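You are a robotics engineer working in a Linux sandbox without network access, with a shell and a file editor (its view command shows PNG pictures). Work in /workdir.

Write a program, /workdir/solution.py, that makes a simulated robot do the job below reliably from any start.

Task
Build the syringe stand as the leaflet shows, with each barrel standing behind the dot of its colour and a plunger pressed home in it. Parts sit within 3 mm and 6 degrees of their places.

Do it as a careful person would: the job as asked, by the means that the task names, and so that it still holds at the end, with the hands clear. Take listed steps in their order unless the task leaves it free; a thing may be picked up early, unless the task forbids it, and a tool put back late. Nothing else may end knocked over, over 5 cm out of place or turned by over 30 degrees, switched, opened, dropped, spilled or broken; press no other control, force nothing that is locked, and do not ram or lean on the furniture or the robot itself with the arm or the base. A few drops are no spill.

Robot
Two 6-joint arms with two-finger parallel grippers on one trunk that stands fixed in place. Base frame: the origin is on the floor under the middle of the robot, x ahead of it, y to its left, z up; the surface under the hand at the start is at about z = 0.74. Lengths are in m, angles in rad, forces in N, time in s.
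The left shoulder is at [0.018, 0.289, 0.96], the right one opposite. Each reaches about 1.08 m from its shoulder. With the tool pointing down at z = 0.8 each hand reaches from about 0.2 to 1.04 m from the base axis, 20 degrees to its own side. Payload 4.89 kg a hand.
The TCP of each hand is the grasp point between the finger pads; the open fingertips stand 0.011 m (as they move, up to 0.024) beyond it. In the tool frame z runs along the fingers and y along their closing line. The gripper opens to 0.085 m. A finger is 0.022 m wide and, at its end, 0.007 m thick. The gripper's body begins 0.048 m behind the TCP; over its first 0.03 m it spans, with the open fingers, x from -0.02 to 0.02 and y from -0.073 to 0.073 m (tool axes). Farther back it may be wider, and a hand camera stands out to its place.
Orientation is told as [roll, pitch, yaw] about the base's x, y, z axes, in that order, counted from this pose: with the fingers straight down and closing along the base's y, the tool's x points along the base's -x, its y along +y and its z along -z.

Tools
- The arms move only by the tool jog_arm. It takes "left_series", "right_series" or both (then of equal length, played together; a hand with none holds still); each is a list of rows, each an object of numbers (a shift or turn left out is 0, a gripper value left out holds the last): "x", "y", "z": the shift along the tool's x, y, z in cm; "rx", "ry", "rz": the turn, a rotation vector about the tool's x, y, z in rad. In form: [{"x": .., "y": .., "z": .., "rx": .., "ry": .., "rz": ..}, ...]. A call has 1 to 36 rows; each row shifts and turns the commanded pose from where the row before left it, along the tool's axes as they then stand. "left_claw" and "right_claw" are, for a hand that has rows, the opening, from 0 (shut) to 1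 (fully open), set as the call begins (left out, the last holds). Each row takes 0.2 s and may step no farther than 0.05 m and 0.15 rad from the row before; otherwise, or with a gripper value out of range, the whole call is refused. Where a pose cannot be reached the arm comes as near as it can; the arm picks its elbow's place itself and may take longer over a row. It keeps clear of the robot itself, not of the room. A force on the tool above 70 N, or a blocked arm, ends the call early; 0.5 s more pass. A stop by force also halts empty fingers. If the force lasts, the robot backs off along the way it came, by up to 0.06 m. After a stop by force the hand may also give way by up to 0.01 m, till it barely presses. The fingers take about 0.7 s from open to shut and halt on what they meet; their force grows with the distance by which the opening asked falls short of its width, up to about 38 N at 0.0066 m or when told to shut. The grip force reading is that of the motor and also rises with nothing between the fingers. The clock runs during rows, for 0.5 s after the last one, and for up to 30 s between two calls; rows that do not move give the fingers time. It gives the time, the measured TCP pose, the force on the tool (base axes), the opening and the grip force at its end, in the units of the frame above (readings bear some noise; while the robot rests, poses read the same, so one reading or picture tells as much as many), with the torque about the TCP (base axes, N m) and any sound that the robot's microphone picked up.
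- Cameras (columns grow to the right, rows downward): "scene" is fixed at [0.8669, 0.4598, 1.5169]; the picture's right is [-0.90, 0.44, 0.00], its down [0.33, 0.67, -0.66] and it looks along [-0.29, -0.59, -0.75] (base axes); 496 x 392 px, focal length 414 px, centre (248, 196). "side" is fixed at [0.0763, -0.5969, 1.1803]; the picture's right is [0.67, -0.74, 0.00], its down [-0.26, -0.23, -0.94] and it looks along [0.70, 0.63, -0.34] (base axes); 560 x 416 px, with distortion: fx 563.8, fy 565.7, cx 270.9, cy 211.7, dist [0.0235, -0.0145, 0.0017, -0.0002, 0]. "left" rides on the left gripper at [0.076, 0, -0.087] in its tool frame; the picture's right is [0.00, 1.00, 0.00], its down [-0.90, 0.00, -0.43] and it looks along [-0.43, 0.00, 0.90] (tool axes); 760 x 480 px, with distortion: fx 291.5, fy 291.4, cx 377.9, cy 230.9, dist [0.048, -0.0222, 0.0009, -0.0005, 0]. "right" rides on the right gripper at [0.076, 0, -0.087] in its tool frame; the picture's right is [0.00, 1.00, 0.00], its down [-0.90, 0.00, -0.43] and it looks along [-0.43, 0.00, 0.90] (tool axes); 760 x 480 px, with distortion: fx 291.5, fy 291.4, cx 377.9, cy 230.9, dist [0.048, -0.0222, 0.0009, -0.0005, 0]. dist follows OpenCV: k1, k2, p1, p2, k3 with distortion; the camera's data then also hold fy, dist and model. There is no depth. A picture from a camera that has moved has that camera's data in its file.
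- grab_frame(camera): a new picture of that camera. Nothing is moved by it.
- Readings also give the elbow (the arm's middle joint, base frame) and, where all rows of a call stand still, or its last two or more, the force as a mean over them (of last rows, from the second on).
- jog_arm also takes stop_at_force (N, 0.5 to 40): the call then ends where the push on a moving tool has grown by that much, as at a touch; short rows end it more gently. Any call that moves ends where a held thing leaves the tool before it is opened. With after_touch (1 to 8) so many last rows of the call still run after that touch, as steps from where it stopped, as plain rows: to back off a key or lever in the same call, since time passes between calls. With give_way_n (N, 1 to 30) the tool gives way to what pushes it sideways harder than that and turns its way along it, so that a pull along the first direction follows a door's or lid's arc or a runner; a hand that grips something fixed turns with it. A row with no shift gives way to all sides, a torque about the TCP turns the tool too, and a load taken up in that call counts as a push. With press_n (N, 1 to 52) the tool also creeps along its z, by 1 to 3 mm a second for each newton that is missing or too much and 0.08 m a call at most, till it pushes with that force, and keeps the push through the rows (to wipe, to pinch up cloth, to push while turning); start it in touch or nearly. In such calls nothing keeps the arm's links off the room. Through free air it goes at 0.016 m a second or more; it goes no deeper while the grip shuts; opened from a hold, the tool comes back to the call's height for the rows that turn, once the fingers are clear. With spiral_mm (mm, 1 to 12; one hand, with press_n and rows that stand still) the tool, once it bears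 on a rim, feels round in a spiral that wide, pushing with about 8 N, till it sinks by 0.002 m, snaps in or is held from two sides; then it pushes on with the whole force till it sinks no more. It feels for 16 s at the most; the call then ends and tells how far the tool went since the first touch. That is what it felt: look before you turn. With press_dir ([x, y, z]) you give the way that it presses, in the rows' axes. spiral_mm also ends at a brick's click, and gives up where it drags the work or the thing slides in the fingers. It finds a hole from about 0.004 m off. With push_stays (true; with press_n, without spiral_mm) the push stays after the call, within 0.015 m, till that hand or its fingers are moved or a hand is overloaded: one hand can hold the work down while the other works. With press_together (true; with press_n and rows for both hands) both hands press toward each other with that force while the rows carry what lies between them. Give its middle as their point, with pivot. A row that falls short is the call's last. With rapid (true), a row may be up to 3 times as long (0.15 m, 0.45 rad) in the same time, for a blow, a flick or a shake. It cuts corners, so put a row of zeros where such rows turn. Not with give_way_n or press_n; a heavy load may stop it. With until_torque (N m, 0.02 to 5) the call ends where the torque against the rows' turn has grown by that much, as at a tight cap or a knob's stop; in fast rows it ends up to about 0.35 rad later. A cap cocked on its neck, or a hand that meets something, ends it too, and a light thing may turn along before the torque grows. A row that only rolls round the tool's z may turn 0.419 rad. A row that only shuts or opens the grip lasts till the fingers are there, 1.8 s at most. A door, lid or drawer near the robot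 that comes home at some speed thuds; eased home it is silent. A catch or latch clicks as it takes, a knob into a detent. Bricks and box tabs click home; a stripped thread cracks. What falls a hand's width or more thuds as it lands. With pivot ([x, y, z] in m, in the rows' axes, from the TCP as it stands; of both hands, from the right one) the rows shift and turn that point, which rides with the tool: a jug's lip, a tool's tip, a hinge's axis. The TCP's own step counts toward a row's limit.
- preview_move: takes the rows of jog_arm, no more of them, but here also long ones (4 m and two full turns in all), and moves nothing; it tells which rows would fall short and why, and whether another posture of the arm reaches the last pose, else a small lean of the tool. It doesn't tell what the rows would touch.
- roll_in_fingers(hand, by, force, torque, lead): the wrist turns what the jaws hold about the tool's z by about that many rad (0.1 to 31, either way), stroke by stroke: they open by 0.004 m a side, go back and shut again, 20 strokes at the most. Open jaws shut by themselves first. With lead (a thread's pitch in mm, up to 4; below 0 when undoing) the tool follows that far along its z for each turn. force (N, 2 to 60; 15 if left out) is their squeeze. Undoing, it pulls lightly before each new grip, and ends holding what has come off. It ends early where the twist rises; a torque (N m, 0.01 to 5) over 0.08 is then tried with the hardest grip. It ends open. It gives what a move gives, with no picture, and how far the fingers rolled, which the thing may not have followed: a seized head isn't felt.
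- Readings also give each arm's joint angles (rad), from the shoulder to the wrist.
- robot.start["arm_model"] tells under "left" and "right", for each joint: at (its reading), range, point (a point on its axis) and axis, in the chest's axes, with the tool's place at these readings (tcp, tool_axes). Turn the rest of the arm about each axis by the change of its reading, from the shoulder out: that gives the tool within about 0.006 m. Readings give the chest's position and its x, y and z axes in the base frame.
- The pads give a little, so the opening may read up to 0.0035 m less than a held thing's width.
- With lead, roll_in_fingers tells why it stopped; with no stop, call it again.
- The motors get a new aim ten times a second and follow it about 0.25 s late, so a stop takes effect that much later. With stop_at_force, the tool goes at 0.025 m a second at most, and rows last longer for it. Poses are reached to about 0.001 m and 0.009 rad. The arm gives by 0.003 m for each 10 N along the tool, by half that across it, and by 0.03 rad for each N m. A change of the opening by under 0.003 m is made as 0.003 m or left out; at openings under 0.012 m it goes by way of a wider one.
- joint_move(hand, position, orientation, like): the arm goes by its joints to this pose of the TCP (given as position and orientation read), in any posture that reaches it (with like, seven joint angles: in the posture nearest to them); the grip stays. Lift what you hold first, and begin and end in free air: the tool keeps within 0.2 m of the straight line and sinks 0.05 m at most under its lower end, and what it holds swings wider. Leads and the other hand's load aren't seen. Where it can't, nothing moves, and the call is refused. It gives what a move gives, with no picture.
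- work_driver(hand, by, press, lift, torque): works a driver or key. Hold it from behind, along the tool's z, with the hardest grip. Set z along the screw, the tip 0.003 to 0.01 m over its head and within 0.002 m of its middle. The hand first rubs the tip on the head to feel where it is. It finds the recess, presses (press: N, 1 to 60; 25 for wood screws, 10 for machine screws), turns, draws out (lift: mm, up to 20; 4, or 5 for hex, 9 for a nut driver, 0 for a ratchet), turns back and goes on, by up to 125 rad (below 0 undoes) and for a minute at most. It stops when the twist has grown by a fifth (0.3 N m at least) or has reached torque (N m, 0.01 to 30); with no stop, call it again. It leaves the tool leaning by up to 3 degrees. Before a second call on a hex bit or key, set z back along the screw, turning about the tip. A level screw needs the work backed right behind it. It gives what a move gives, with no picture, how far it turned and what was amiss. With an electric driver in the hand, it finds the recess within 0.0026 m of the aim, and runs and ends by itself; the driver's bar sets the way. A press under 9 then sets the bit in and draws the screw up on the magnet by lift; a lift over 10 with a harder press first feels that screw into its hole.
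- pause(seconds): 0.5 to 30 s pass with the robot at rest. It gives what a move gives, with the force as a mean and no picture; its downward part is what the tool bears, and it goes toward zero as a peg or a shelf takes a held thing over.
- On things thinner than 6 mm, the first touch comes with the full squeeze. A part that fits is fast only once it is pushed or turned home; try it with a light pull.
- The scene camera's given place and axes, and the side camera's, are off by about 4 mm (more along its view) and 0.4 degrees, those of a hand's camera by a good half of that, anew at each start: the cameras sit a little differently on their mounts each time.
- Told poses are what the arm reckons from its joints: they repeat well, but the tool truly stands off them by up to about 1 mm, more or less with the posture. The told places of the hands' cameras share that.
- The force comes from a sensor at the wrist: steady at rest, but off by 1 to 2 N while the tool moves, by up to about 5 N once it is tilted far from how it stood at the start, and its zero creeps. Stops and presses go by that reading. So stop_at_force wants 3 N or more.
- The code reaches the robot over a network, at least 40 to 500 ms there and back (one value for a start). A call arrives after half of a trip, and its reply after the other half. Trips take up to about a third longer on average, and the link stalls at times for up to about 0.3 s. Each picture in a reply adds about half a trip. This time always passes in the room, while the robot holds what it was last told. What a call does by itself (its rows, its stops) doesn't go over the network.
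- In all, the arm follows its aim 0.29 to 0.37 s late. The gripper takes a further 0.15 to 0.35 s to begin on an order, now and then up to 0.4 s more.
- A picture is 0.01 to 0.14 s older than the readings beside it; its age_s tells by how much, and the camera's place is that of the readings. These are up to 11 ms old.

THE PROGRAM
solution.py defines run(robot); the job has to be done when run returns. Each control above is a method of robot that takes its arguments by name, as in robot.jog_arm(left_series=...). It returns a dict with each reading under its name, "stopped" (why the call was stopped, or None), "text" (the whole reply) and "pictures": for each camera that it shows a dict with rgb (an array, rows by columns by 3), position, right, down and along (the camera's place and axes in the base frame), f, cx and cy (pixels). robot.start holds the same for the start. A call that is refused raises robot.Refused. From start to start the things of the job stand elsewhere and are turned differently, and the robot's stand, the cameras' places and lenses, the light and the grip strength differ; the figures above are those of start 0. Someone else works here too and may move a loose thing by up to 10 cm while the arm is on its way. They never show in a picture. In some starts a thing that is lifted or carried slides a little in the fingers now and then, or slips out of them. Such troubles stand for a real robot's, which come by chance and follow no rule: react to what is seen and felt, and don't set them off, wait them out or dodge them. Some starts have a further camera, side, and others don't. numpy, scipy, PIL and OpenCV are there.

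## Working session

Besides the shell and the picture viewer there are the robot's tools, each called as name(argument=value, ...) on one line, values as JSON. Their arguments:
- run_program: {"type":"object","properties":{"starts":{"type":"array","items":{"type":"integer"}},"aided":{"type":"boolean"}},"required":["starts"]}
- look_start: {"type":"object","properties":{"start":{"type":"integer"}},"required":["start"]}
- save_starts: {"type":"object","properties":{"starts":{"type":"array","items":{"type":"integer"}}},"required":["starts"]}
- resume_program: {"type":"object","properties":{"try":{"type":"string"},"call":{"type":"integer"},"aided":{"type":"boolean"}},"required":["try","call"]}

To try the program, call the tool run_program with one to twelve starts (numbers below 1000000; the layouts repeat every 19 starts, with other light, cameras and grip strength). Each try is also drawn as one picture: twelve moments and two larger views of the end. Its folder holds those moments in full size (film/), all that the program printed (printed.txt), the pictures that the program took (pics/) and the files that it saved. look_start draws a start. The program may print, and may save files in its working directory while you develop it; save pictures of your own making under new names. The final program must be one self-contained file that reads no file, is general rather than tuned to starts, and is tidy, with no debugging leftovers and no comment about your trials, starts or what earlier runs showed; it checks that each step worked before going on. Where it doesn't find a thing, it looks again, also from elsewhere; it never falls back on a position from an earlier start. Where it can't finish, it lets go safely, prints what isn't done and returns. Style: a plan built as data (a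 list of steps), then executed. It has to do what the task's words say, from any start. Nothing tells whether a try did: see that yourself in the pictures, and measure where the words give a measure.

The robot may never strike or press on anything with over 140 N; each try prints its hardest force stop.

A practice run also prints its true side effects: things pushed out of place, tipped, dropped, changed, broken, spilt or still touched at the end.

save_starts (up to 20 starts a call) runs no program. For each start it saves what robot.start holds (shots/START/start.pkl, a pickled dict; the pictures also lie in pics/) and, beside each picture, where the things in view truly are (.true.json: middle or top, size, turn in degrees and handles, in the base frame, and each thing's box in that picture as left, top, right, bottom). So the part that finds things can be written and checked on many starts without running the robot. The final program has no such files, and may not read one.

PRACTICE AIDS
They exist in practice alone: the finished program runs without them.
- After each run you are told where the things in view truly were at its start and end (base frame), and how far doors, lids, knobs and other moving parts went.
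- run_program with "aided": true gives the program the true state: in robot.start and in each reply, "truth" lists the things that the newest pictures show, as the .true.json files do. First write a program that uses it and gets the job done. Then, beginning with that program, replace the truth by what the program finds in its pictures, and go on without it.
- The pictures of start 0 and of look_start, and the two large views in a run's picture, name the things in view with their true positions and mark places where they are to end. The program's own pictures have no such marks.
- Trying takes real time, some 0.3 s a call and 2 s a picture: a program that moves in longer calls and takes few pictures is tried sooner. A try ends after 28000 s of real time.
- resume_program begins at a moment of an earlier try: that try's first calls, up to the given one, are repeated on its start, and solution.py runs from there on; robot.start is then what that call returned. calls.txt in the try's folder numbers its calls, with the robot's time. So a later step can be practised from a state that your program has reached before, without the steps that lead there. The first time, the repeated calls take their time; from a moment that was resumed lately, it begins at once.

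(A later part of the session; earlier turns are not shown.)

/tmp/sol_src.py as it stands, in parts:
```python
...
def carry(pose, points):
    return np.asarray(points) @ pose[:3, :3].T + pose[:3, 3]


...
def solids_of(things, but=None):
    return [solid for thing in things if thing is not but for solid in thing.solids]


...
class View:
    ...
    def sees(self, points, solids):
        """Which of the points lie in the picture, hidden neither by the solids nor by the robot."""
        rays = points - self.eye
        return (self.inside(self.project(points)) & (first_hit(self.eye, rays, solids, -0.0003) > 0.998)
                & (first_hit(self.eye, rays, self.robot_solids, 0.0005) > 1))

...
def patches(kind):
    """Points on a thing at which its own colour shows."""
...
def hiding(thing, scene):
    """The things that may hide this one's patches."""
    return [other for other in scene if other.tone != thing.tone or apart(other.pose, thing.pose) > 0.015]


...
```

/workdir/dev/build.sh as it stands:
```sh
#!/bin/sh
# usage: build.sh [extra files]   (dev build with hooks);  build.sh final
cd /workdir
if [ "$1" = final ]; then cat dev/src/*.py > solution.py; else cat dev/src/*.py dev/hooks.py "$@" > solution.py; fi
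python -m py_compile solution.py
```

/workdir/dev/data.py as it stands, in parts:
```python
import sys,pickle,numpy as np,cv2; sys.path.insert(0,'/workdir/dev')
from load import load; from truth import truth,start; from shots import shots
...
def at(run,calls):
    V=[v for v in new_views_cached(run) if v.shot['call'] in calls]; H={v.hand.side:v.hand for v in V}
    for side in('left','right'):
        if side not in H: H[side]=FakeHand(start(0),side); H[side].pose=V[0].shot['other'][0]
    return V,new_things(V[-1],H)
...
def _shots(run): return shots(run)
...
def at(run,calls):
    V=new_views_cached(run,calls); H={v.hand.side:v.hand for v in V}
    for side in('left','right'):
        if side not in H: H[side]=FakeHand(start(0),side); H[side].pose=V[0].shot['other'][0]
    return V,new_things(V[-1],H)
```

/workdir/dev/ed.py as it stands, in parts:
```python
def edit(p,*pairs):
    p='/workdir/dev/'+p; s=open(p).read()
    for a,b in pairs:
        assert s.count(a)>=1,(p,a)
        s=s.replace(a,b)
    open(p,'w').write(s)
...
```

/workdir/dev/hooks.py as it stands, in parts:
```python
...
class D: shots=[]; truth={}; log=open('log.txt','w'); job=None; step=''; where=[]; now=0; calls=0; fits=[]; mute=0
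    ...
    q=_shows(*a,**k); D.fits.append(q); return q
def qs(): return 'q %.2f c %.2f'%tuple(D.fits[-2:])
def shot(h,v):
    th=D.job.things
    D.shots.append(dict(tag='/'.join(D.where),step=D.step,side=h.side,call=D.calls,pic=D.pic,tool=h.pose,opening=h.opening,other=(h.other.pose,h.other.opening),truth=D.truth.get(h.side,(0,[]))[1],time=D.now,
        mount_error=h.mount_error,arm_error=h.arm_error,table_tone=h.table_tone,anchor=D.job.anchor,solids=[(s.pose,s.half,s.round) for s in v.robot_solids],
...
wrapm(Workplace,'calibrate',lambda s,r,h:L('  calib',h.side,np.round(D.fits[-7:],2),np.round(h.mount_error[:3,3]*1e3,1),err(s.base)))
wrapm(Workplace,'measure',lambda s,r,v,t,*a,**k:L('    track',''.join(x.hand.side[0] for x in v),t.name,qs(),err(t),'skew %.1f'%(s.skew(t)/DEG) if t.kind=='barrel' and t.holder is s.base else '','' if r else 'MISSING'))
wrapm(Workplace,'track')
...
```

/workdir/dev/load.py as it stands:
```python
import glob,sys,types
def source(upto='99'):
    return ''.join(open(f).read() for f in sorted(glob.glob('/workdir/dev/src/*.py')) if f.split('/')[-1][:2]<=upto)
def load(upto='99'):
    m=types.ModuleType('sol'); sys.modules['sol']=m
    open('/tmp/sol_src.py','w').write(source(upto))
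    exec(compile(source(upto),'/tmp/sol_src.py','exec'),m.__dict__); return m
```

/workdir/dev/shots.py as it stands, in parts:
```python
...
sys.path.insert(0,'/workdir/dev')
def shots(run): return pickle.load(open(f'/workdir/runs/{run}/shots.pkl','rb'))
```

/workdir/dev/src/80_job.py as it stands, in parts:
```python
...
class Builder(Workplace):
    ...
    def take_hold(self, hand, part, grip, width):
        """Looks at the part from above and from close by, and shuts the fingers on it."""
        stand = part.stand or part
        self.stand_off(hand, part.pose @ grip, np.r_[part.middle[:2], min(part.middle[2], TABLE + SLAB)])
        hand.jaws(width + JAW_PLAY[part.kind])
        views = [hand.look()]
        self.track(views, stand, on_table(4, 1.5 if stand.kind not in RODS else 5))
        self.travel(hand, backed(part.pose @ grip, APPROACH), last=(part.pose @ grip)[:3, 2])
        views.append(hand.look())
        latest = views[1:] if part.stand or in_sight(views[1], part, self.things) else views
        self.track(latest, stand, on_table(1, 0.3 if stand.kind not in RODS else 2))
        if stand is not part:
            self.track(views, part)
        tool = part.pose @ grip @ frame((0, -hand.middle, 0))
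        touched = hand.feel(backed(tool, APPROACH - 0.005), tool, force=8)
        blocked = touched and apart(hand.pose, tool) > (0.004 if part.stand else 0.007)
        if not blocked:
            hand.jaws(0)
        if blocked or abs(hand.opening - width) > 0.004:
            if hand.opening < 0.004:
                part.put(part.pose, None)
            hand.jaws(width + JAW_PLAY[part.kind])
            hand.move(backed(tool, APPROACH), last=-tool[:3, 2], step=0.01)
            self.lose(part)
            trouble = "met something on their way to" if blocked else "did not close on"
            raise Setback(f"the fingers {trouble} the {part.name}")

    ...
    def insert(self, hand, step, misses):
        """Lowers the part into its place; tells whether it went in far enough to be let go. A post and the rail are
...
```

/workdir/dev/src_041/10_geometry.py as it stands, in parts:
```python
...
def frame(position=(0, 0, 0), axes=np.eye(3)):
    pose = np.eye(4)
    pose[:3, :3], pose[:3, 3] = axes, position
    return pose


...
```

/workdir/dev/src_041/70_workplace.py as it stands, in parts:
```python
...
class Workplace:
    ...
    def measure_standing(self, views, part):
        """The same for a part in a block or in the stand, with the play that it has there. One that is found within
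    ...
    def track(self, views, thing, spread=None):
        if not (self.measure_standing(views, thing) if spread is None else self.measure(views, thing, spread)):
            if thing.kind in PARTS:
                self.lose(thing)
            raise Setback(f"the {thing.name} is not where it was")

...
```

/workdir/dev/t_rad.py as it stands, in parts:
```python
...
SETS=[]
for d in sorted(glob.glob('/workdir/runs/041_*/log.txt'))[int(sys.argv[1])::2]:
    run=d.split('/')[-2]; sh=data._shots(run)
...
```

```bash
cd /workdir; cat > dev/t_sight.py <<'E'
# how much of a part was in sight whenever it was tracked, against the merit
import sys,re,glob,os; sys.path.insert(0,'/workdir/dev')
from data import *
from data import _shots
rows=[]
for d in sorted(glob.glob('runs/04[123]_*')):
    run=os.path.basename(d)
    if not os.path.exists(d+'/shots.pkl'): continue
    calls=[s['call'] for s in _shots(run)]
    step=''
    for l in open(d+'/log.txt'):
        if '==' in l: step=l.split('==')[1].strip()
        m=re.match(r'\s*\S+\s+(\d+)\s+track (\w+) (\w+ barrel) q (\S+) c (\S+)',l)
        if not m: continue
        c=int(m[1]); n=len(m[2]); cs=[x for x in calls if x<=c][-n:]
        if float(m[5])>0.6 and 'square' not in step: continue
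        V,th=at(run,cs); p=[t for t in th if t.name==m[3]]
        if not p: continue
        p=p[0]; sh=[v.sees(carry(p.pose,patches(p.kind)),solids_of(hiding(p,th))).mean() for v in V]
        rows.append((max(sh),run,c,step,m[2],m[3],m[4],m[5],np.round(sh,2),'MISSING' in l))
for r in sorted(rows,key=lambda r:r[0])[:45]: print('%.2f'%r[0],*r[1:])
print(len(rows))
E
time python dev/t_sight.py
```

```text
0.04 042_start3014 345 square the yellow barrel -0.023 ll yellow barrel 0.42 0.15 [0.04 0.  ] True
0.09 041_start3008 371 square the blue barrel 0.069 rr blue barrel 0.91 0.79 [0.09 0.09] False
0.09 041_start3010 370 square the red barrel -0.069 ll red barrel 0.92 0.80 [0.09 0.09] False
0.09 042_start3021 336 square the red barrel -0.069 ll red barrel 0.86 0.80 [0.09 0.09] False
0.09 042_start3023 368 square the green barrel 0.023 ll green barrel 0.80 0.79 [0.09 0.09] False
0.09 042_start3023 393 square the green barrel 0.023 ll green barrel 0.85 0.79 [0.09 0.09] False
0.09 042_start3025 382 square the red barrel -0.069 ll red barrel 0.91 0.79 [0.09 0.09] False
0.09 042_start3025 397 square the blue barrel 0.069 ll blue barrel 0.99 0.69 [0.09 0.04] False
0.09 042_start3039 358 square the blue barrel 0.069 ll blue barrel 0.91 0.77 [0.09 0.09] False
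0.09 042_start3045 381 square the yellow barrel -0.023 ll yellow barrel 0.93 0.80 [0.09 0.09] False
0.17 041_start3008 381 square the blue barrel 0.069 rr blue barrel 0.91 0.86 [0.17 0.09] False
0.17 041_start3008 381 square the blue barrel 0.069 rr yellow barrel 0.49 0.67 [0.17 0.13] False
0.17 041_start3008 381 square the blue barrel 0.069 rr red barrel 0.88 0.89 [0.17 0.17] False
0.17 041_start3008 381 square the blue barrel 0.069 rr green barrel 0.89 0.85 [0.17 0.09] False
0.17 041_start3010 380 square the red barrel -0.069 ll red barrel 0.88 0.89 [0.17 0.17] False
0.17 041_start3010 380 square the red barrel -0.069 ll green barrel 0.91 0.85 [0.17 0.09] False
0.17 041_start3010 380 square the red barrel -0.069 ll blue barrel 0.92 0.85 [0.17 0.09] False
0.17 041_start3010 380 square the red barrel -0.069 ll yellow barrel 0.79 0.86 [0.17 0.09] False
0.17 041_start3018 369 inspect the base 0.0 rr yellow barrel 0.49 0.57 [0.17 0.17] False
0.17 041_start3020 368 inspect the base 0.0 rr yellow barrel 0.41 0.45 [0.17 0.17] False
0.17 042_start3021 346 square the red barrel -0.069 rr red barrel 0.93 0.86 [0.17 0.09] False
0.17 042_start3021 346 square the red barrel -0.069 rr green barrel 0.91 0.87 [0.17 0.17] False
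0.17 042_start3021 346 square the red barrel -0.069 rr blue barrel 0.92 0.78 [0.17 0.17] False
0.17 042_start3021 346 square the red barrel -0.069 rr yellow barrel 0.93 0.85 [0.17 0.09] False
0.17 042_start3023 378 square the green barrel 0.023 ll blue barrel 0.83 0.84 [0.17 0.09] False
0.17 042_start3023 378 square the green barrel 0.023 ll yellow barrel 0.84 0.85 [0.17 0.09] False
0.17 042_start3023 378 square the green barrel 0.023 ll red barrel 0.86 0.88 [0.17 0.17] False
0.17 042_start3023 378 square the green barrel 0.023 ll green barrel 0.89 0.85 [0.17 0.09] False
0.17 042_start3023 403 square the green barrel 0.023 ll blue barrel 0.90 0.85 [0.17 0.09] False
0.17 042_start3023 403 square the green barrel 0.023 ll yellow barrel 0.86 0.86 [0.17 0.09] False
0.17 042_start3023 403 square the green barrel 0.023 ll red barrel 0.89 0.89 [0.17 0.17] False
0.17 042_start3023 403 square the green barrel 0.023 ll green barrel 0.81 0.85 [0.17 0.09] False
0.17 042_start3024 374 inspect the base 0.0 ll green barrel 0.42 0.48 [0.17 0.09] False
0.17 042_start3025 392 square the red barrel -0.069 ll red barrel 0.96 0.88 [0.17 0.17] False
0.17 042_start3025 392 square the red barrel -0.069 ll green barrel 0.94 0.86 [0.17 0.09] False
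0.17 042_start3025 392 square the red barrel -0.069 ll blue barrel 0.91 0.86 [0.17 0.09] False
0.17 042_start3025 392 square the red barrel -0.069 ll yellow barrel 0.92 0.84 [0.17 0.09] False
0.17 042_start3025 407 square the blue barrel 0.069 ll red barrel 0.95 0.88 [0.17 0.17] False
0.17 042_start3025 407 square the blue barrel 0.069 ll green barrel 0.93 0.86 [0.17 0.09] False
0.17 042_start3025 407 square the blue barrel 0.069 ll blue barrel 0.90 0.86 [0.17 0.09] False
0.17 042_start3025 407 square the blue barrel 0.069 ll yellow barrel 0.98 0.84 [0.17 0.09] False
0.17 042_start3039 369 square the blue barrel 0.069 rr blue barrel 0.89 0.85 [0.17 0.09] False
0.17 042_start3039 369 square the blue barrel 0.069 rr yellow barrel 0.96 0.81 [0.17 0.17] False
0.17 042_start3039 369 square the blue barrel 0.069 rr red barrel 0.91 0.85 [0.09 0.17] False
0.17 042_start3039 369 square the blue barrel 0.069 rr green barrel 0.94 0.87 [0.17 0.17] False
278
real	0m7.967s
user	0m7.694s
sys	0m2.579s
```

```bash
cd /workdir/dev; python - <<'E'
from ed import edit
edit('src/80_job.py',("""        if stand is not part:
            self.track(views, part)
        tool = part.pose @ grip @ frame((0, -hand.middle, 0))
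""","""        if stand is self.base:                          # its neighbours may hide it; the fingers will tell
            self.measure_standing(views, part)
        elif stand is not part:
            self.track(views, part)
        tool = part.pose @ grip @ frame((0, -hand.middle, 0))
"""))
E
cd ..; dev/build.sh; cat dev/margins.py; python dev/margins.py 042 2>&1 | tail -30; cat dev/src/10_geometry.py dev/src/60_hand.py
```

```text
import sys,re,glob
for r in sys.argv[1:]:
  for d in sorted(glob.glob(f'/workdir/runs/{r}*')):
    try: L=open(d+'/log.txt').read().split('\n')
    except: continue
    T=[]
    for l in L:
        m=re.search(r'track (\w+) (.*?) q ([\d.]+) c ([\d.]+)',l)
        if m: T.append((float(m[3])*float(m[4])**.25,m[1],m[2],m[3],m[4],l.split()[1]))
    T.sort()
    print(d.split('/')[-1],len(T),'|',*['%.2f %s %s q%s c%s @%s;'%t for t in T[:4]])
    print('    ',[l[:150] for l in L if '!!!!' in l or 'MISSING' in l or 'spiral' in l], L[-2])
042_start3014 114 | 0.26 ll yellow barrel q0.42 c0.15 @345; 0.44 lr red barrel q0.60 c0.29 @297; 0.52 rl green barrel q0.55 c0.83 @178; 0.55 lr rail q0.60 c0.71 @106;
     [' 865.2 345     track ll yellow barrel q 0.42 c 0.15 err  -1.0   0.7  -0.6 rel  -0.8  -0.6  -0.5 dyaw -1.5 lean 0.2/0 skew -3.4 MISSING', ' 865.2 345 !!!! track the yellow barrel is not where it was fits [0.09 0.42 0.15]', ' 895.0 359 !!!! build_in the yellow barrel cannot be found fits [0.09 0.42 0.15]']  919.2 374 cpu 153
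042_start3021 116 | 0.38 lr red barrel q0.49 c0.37 @288; 0.54 rl red barrel q0.62 c0.56 @131; 0.71 l base q0.73 c0.91 @288; 0.72 l base q0.75 c0.85 @146;
     []  991.0 351 cpu 141
042_start3023 145 | 0.70 lrlr leaflet q0.71 c0.93 @388; 0.73 l base q0.75 c0.89 @121; 0.75 l base q0.76 c0.94 @320; 0.75 l base q0.76 c0.94 @353;
     ['1045.4 378 !!!! square the flange of the green barrel is still askew fits [0.88 0.89 0.85]'] 1117.5 408 cpu 135
042_start3024 127 | 0.35 ll green barrel q0.42 c0.48 @374; 0.39 lr red barrel q0.63 c0.15 @331; 0.46 ll red barrel q0.52 c0.59 @241; 0.48 rl red barrel q0.56 c0.54 @131;
     [] 1003.8 379 cpu 153
042_start3025 148 | 0.52 rl blue barrel q0.59 c0.59 @289; 0.53 l block q0.86 c0.14 @138; 0.53 l block q0.89 c0.13 @328; 0.56 l block q0.93 c0.13 @63;
     [] 1054.7 412 cpu 144
042_start3026 124 | 0.43 lr red barrel q0.58 c0.30 @320; 0.53 rl red barrel q0.62 c0.54 @131; 0.75 lr blue barrel q0.79 c0.83 @155; 0.76 r base q0.79 c0.87 @122;
     []  894.2 368 cpu 140
042_start3028 132 | 0.77 r rail q0.78 c0.94 @88; 0.77 r block q0.78 c0.95 @282; 0.78 lr red barrel q0.96 c0.44 @333; 0.79 ll plunger q0.88 c0.66 @327;
     []  990.1 383 cpu 132
042_start3038 119 | 0.51 lr blue barrel q0.60 c0.52 @312; 0.68 r base q0.73 c0.74 @151; 0.74 ll plunger q0.79 c0.79 @306; 0.75 r base q0.88 c0.52 @344;
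     []  963.6 359 cpu 139
042_start3039 125 | 0.42 rl red barrel q0.52 c0.44 @262; 0.75 r base q0.77 c0.89 @307; 0.77 lr base q0.78 c0.93 @290; 0.77 ll yellow barrel q0.94 c0.45 @161;
     []  965.9 374 cpu 136
042_start3045 136 | 0.29 ll green barrel q0.37 c0.36 @376; 0.29 ll green barrel q0.37 c0.37 @391; 0.46 lr red barrel q0.79 c0.12 @333; 0.55 lr blue barrel q0.59 c0.75 @165;
     []  930.7 396 cpu 145
042_start3046 124 | 0.56 lr blue barrel q0.64 c0.58 @321; 0.78 rl red barrel q0.90 c0.55 @276; 0.79 lr base q0.82 c0.87 @157; 0.80 rr base q0.84 c0.81 @241;
     [' 159.6  51     spiral'] 1003.3 368 cpu 136
042_start3063 124 | 0.51 rl blue barrel q0.56 c0.68 @274; 0.75 r base q0.86 c0.57 @170; 0.78 r base q0.93 c0.49 @274; 0.78 r base q0.79 c0.95 @96;
     [] 1005.4 367 cpu 129
"""Builds the syringe stand: two posts, the rail, four barrels and four plungers.

The hand cameras find the things by colour and then fit models of their edges. Grips are chosen by a search over
tilts and directions of the hand that weighs the room round it and the reach of the arm.
Lengths are in m, angles in rad, forces in N; poses are 4 x 4 matrices.
"""
import itertools
from dataclasses import dataclass, field
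from functools import cached_property, lru_cache

import cv2
import numpy as np
from scipy.spatial import KDTree
from scipy.spatial.transform import Rotation

# -------------------------------------------------------------------------------- poses

UP = np.array([0.0, 0.0, 1.0])
FINGERS_DOWN = np.diag([-1.0, 1.0, -1.0])
DEG = np.pi / 180


def frame(position=(0, 0, 0), axes=np.eye(3)):
    pose = np.eye(4)
    pose[:3, :3], pose[:3, 3] = axes, position
    return pose


def level(x, y, z, yaw=0.0):
    c, s = np.cos(yaw), np.sin(yaw)
    return frame((x, y, z), [[c, -s, 0], [s, c, 0], [0, 0, 1]])


def nudge(change):
    """The pose for a shift (first three numbers) and a rotation vector (last three)."""
    return frame(change[:3], Rotation.from_rotvec(change[3:]).as_matrix())


def inverse(pose):
    return frame(-pose[:3, :3].T @ pose[:3, 3], pose[:3, :3].T)


def carry(pose, points):
    return np.asarray(points) @ pose[:3, :3].T + pose[:3, 3]


def shifted(pose, by):
    return frame(pose[:3, 3] + by, pose[:3, :3])


def raised(pose, by):
    return shifted(pose, UP * by)


def backed(pose, by):
    return shifted(pose, -pose[:3, 2] * by)


def yaw_of(pose):
    return np.arctan2(pose[1, 0], pose[0, 0])


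def lean_of(pose):
    return np.arccos(np.clip(pose[2, 2], -1, 1))


def wrap(angle, period=2 * np.pi):
    return (angle + period / 2) % period - period / 2


def apart(a, b):
    return np.linalg.norm(a[:3, 3] - b[:3, 3])


def turn_between(a, b):
    return np.arccos(np.clip((np.trace(a[:3, :3].T @ b[:3, :3]) - 1) / 2, -1, 1))


def tool_pose(position, angles):
    return frame(position, Rotation.from_euler("xyz", angles).as_matrix() @ FINGERS_DOWN)


def tool_angles(pose):
    axes = pose[:3, :3] @ FINGERS_DOWN
    return np.array([np.arctan2(axes[2, 1], axes[2, 2]), -np.arcsin(np.clip(axes[2, 0], -1, 1)), yaw_of(axes)])


def aimed(point, tilt, heading, ahead):
    """The tool leans by tilt toward the heading, and the point lies so far ahead of the TCP."""
    return backed(tool_pose(point, (0, -tilt, heading)), ahead)


def between(a, b, step, turn):
    """Poses from a (left out) to b; the wrist never turns through its rear, where its joint ends."""
    start, end = tool_angles(a), tool_angles(b)
    count = max(1, int(np.ceil(max(apart(a, b) / step, np.abs(end - start).sum() / turn) - 1e-6)))
    return [tool_pose(a[:3, 3] + (b[:3, 3] - a[:3, 3]) * k, start + (end - start) * k)
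            for k in np.arange(1, count + 1) / count]


def along(corners, step, turn):
    return [pose for a, b in zip(corners, corners[1:]) for pose in between(a, b, step, turn)]


def spaced(low, high, step):
    return np.linspace(low, high, max(2, int(np.ceil((high - low) / step)) + 1))


def grid(xs, ys, zs):
    return np.array(list(itertools.product(xs, ys, zs)))


def rank(option):
    """The cost or merit by which an option is ranked."""
    return option[0]


# -------------------------------------------------------------------------------- moving a hand

MOST_ROWS = 36


class Setback(Exception):
    """Something did not go as planned; the work is taken up again from what is then seen."""


class Hand:
    """One arm with its gripper and camera. The rows of a call count from the commanded pose, so that is tracked."""

    def __init__(self, robot, side, readings):
        self.robot, self.side, self.readings = robot, side, readings
        self.sign = 1 if side == "left" else -1
        self.arm = Arm(robot.start["arm_model"][side], np.array(robot.start["chest position"]))
        self.arm_error, self.mount_error = np.zeros(3), np.eye(4)
        self.pose = self.aim = self.told_pose()
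        self.mount = inverse(self.pose) @ camera_pose(robot.start["pictures"][side])
        self.middle = 0.0           # where the fingers meet along the tool's y, as the camera sees it
        self.other = self.load = self.table_tone = None
        self.sounds, self.slipped = [], False

    def told_pose(self):
        position, angles = self.readings[self.side + "_position"], self.readings[self.side + "_orientation"]
        return tool_pose(self.arm_error + position, angles)

    def correct(self, by):
        """Counts all poses of this arm as shifted from now on."""
        self.arm_error, self.pose, self.aim = self.arm_error + by, shifted(self.pose, by), shifted(self.aim, by)

    @property
    def opening(self):
        return self.readings[self.side + "_opening"]

    @property
    def holds_load(self):
        return self.opening > 0.65 * GRIP_WIDTH[self.load.kind] and not self.slipped

    @property
    def load_solids(self):
        return placed_solids(self.load.kind, self.load.place) if self.load else []

    def rods(self, pose):
        """The whole arm at this tool pose as (start, end, radius), for the other hand to keep away from."""
        return self.arm.posture(pose)[1] + [(pose[:3, 3], backed(pose, self.arm.tool)[:3, 3], 0.07)]

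    def solids(self, pose):
        """What the other hand's camera may see of this arm."""
        neck = [(backed(pose, 0.095)[:3, 3], backed(pose, self.arm.tool + 0.05)[:3, 3], 0.045),
                (*carry(pose, [(0.03, 0, -0.115), (0.1, 0, -0.095)]), 0.02)]
        return gripper_solids(pose, self.opening) + [rod_solid(*rod) for rod in neck + self.arm.posture(pose)[1]]

    def look(self):
        picture = self.robot.grab_frame(camera=self.side)["pictures"][self.side]
        self.pose = shifted(camera_pose(picture), self.arm_error) @ inverse(self.mount)
        view = View(picture, self, gripper_solids(self.pose, self.opening) + self.other.solids(self.other.pose))
        if self.table_tone is None:
            self.table_tone = table_tone(view)
        return view

    def follow(self, poses, opening=None, **options):
        """Plays one row for each pose; tells why the motion was stopped, if it was."""
        if opening is not None:
            options[self.side + "_claw"] = float(np.clip(opening / FULL_OPENING, 0, 1))
        for done in range(0, len(poses), MOST_ROWS):
            way = [self.aim] + poses[done:done + MOST_ROWS]
            rows = [jog_row(inverse(a) @ b) for a, b in zip(way, way[1:])]
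            try:
                reply = self.robot.jog_arm(**{self.side + "_series": rows}, **options)
            except self.robot.Refused as refusal:
                raise Setback(f"a move of the {self.side} hand was refused: {refusal}") from refusal
            self.readings.update(reply)
            self.sounds.append(str(reply.get("heard")))
            self.pose, stopped = self.told_pose(), reply["stopped"] or ""
            if not stopped:
                self.aim = way[-1]
            else:
                self.aim = self.pose if "measured one" in stopped else nearest_on_way(way, self.pose)
            self.slipped = "left the tool" in stopped
            if self.load and not self.holds_load:
                raise Setback(f"the {self.load.name} has slipped out")
            if stopped:
                return stopped
        return None

    def move(self, *goals, last=-UP, step=0.04, **options):
        """Goes through free air. The arm lands most exactly after short rows, so the way ends in such along `last`."""
        for _ in range(2):
            way = [self.aim]
            for goal in (*goals[:-1], shifted(goals[-1], -0.006 * last)):
                way += between(way[-1], goal, step, 0.14) + [goal]
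            stopped = self.follow(way[1:-1] + between(way[-1], goals[-1], 0.003, 0.14) + [goals[-1]], **options)
            distance, turn = apart(self.pose, self.aim), turn_between(self.pose, self.aim)
            self.aim, goals = frame(self.pose[:3, 3], (self.pose if turn > 0.012 else self.aim)[:3, :3]), goals[-1:]
            if stopped or distance > 0.02:
                break
            if distance < 0.004 and turn < 0.03:
                return
        raise Setback(f"the {self.side} hand did not get where it should: {stopped or 'it fell short'}")

    def feel(self, *goals, force, step=0.004):
        """Goes on until the push has grown by the force; tells whether it has."""
        return bool(self.follow(along([self.aim, *goals], step, 0.05), stop_at_force=force))

    def feel_round(self, force):
        """Presses what it holds downward and circles until it sinks into its hole."""
        self.follow([self.aim] * 3, press_n=force, spiral_mm=2, press_dir=[float(k) for k in -self.aim[2, :3]])
        self.aim = self.pose

    def jaws(self, opening):
        """Sets the opening and waits until the fingers are at rest."""
        self.follow([self.aim] * 4, opening)
        for _ in range(3):
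            if abs(self.opening - opening) < 0.003 or self.readings[self.side + "_gripper_force"] > 12:
                break
            self.follow([self.aim] * 2, opening)


def jog_row(step):
    numbers = np.r_[step[:3, 3] * 100, Rotation.from_matrix(step[:3, :3]).as_rotvec()]
    return dict(zip(("x", "y", "z", "rx", "ry", "rz"), map(float, numbers)))


def nearest_on_way(way, pose):
    """After a stop the commanded pose lies on the way, as far along as the tool got."""
    nearest = min([way[0]] + along(way, 0.0005, 0.01), key=lambda p: apart(p, pose) + 0.05 * turn_between(p, pose))
    return nearest if apart(nearest, pose) < 0.003 and turn_between(nearest, pose) < 0.03 else pose
```

```bash
cd /workdir; python - <<'E'
s=open('dev/hooks.py').read()
s=s.replace("def qs(): return 'q %.2f c %.2f'%tuple(D.fits[-2:])",
"""def qs():
    p=np.array(D.fits[D.m0:]).reshape(-1,2); k=np.argmax(p[:,0]*p[:,1]**.25-.06*(np.arange(len(p))>0))
    return 'q %.2f c %.2f'%tuple(p[k])+(' turn%d'%k if k else '')
def mb(*a,**k): D.m0=len(D.fits)""")
s=s.replace("""'' if r else 'MISSING'))""","""'' if r else 'MISSING'),mb)""")
open('dev/hooks.py','w').write(s)
E
dev/build.sh; grep -n "wrapm(Workplace,'measure'," dev/hooks.py | cut -c1-400; cp -r dev/src dev/src_044
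```

```text
72:wrapm(Workplace,'measure',lambda s,r,v,t,*a,**k:L('    track',''.join(x.hand.side[0] for x in v),t.name,qs(),err(t),'skew %.1f'%(s.skew(t)/DEG) if t.kind=='barrel' and t.holder is s.base else '','' if r else 'MISSING'),mb)
```

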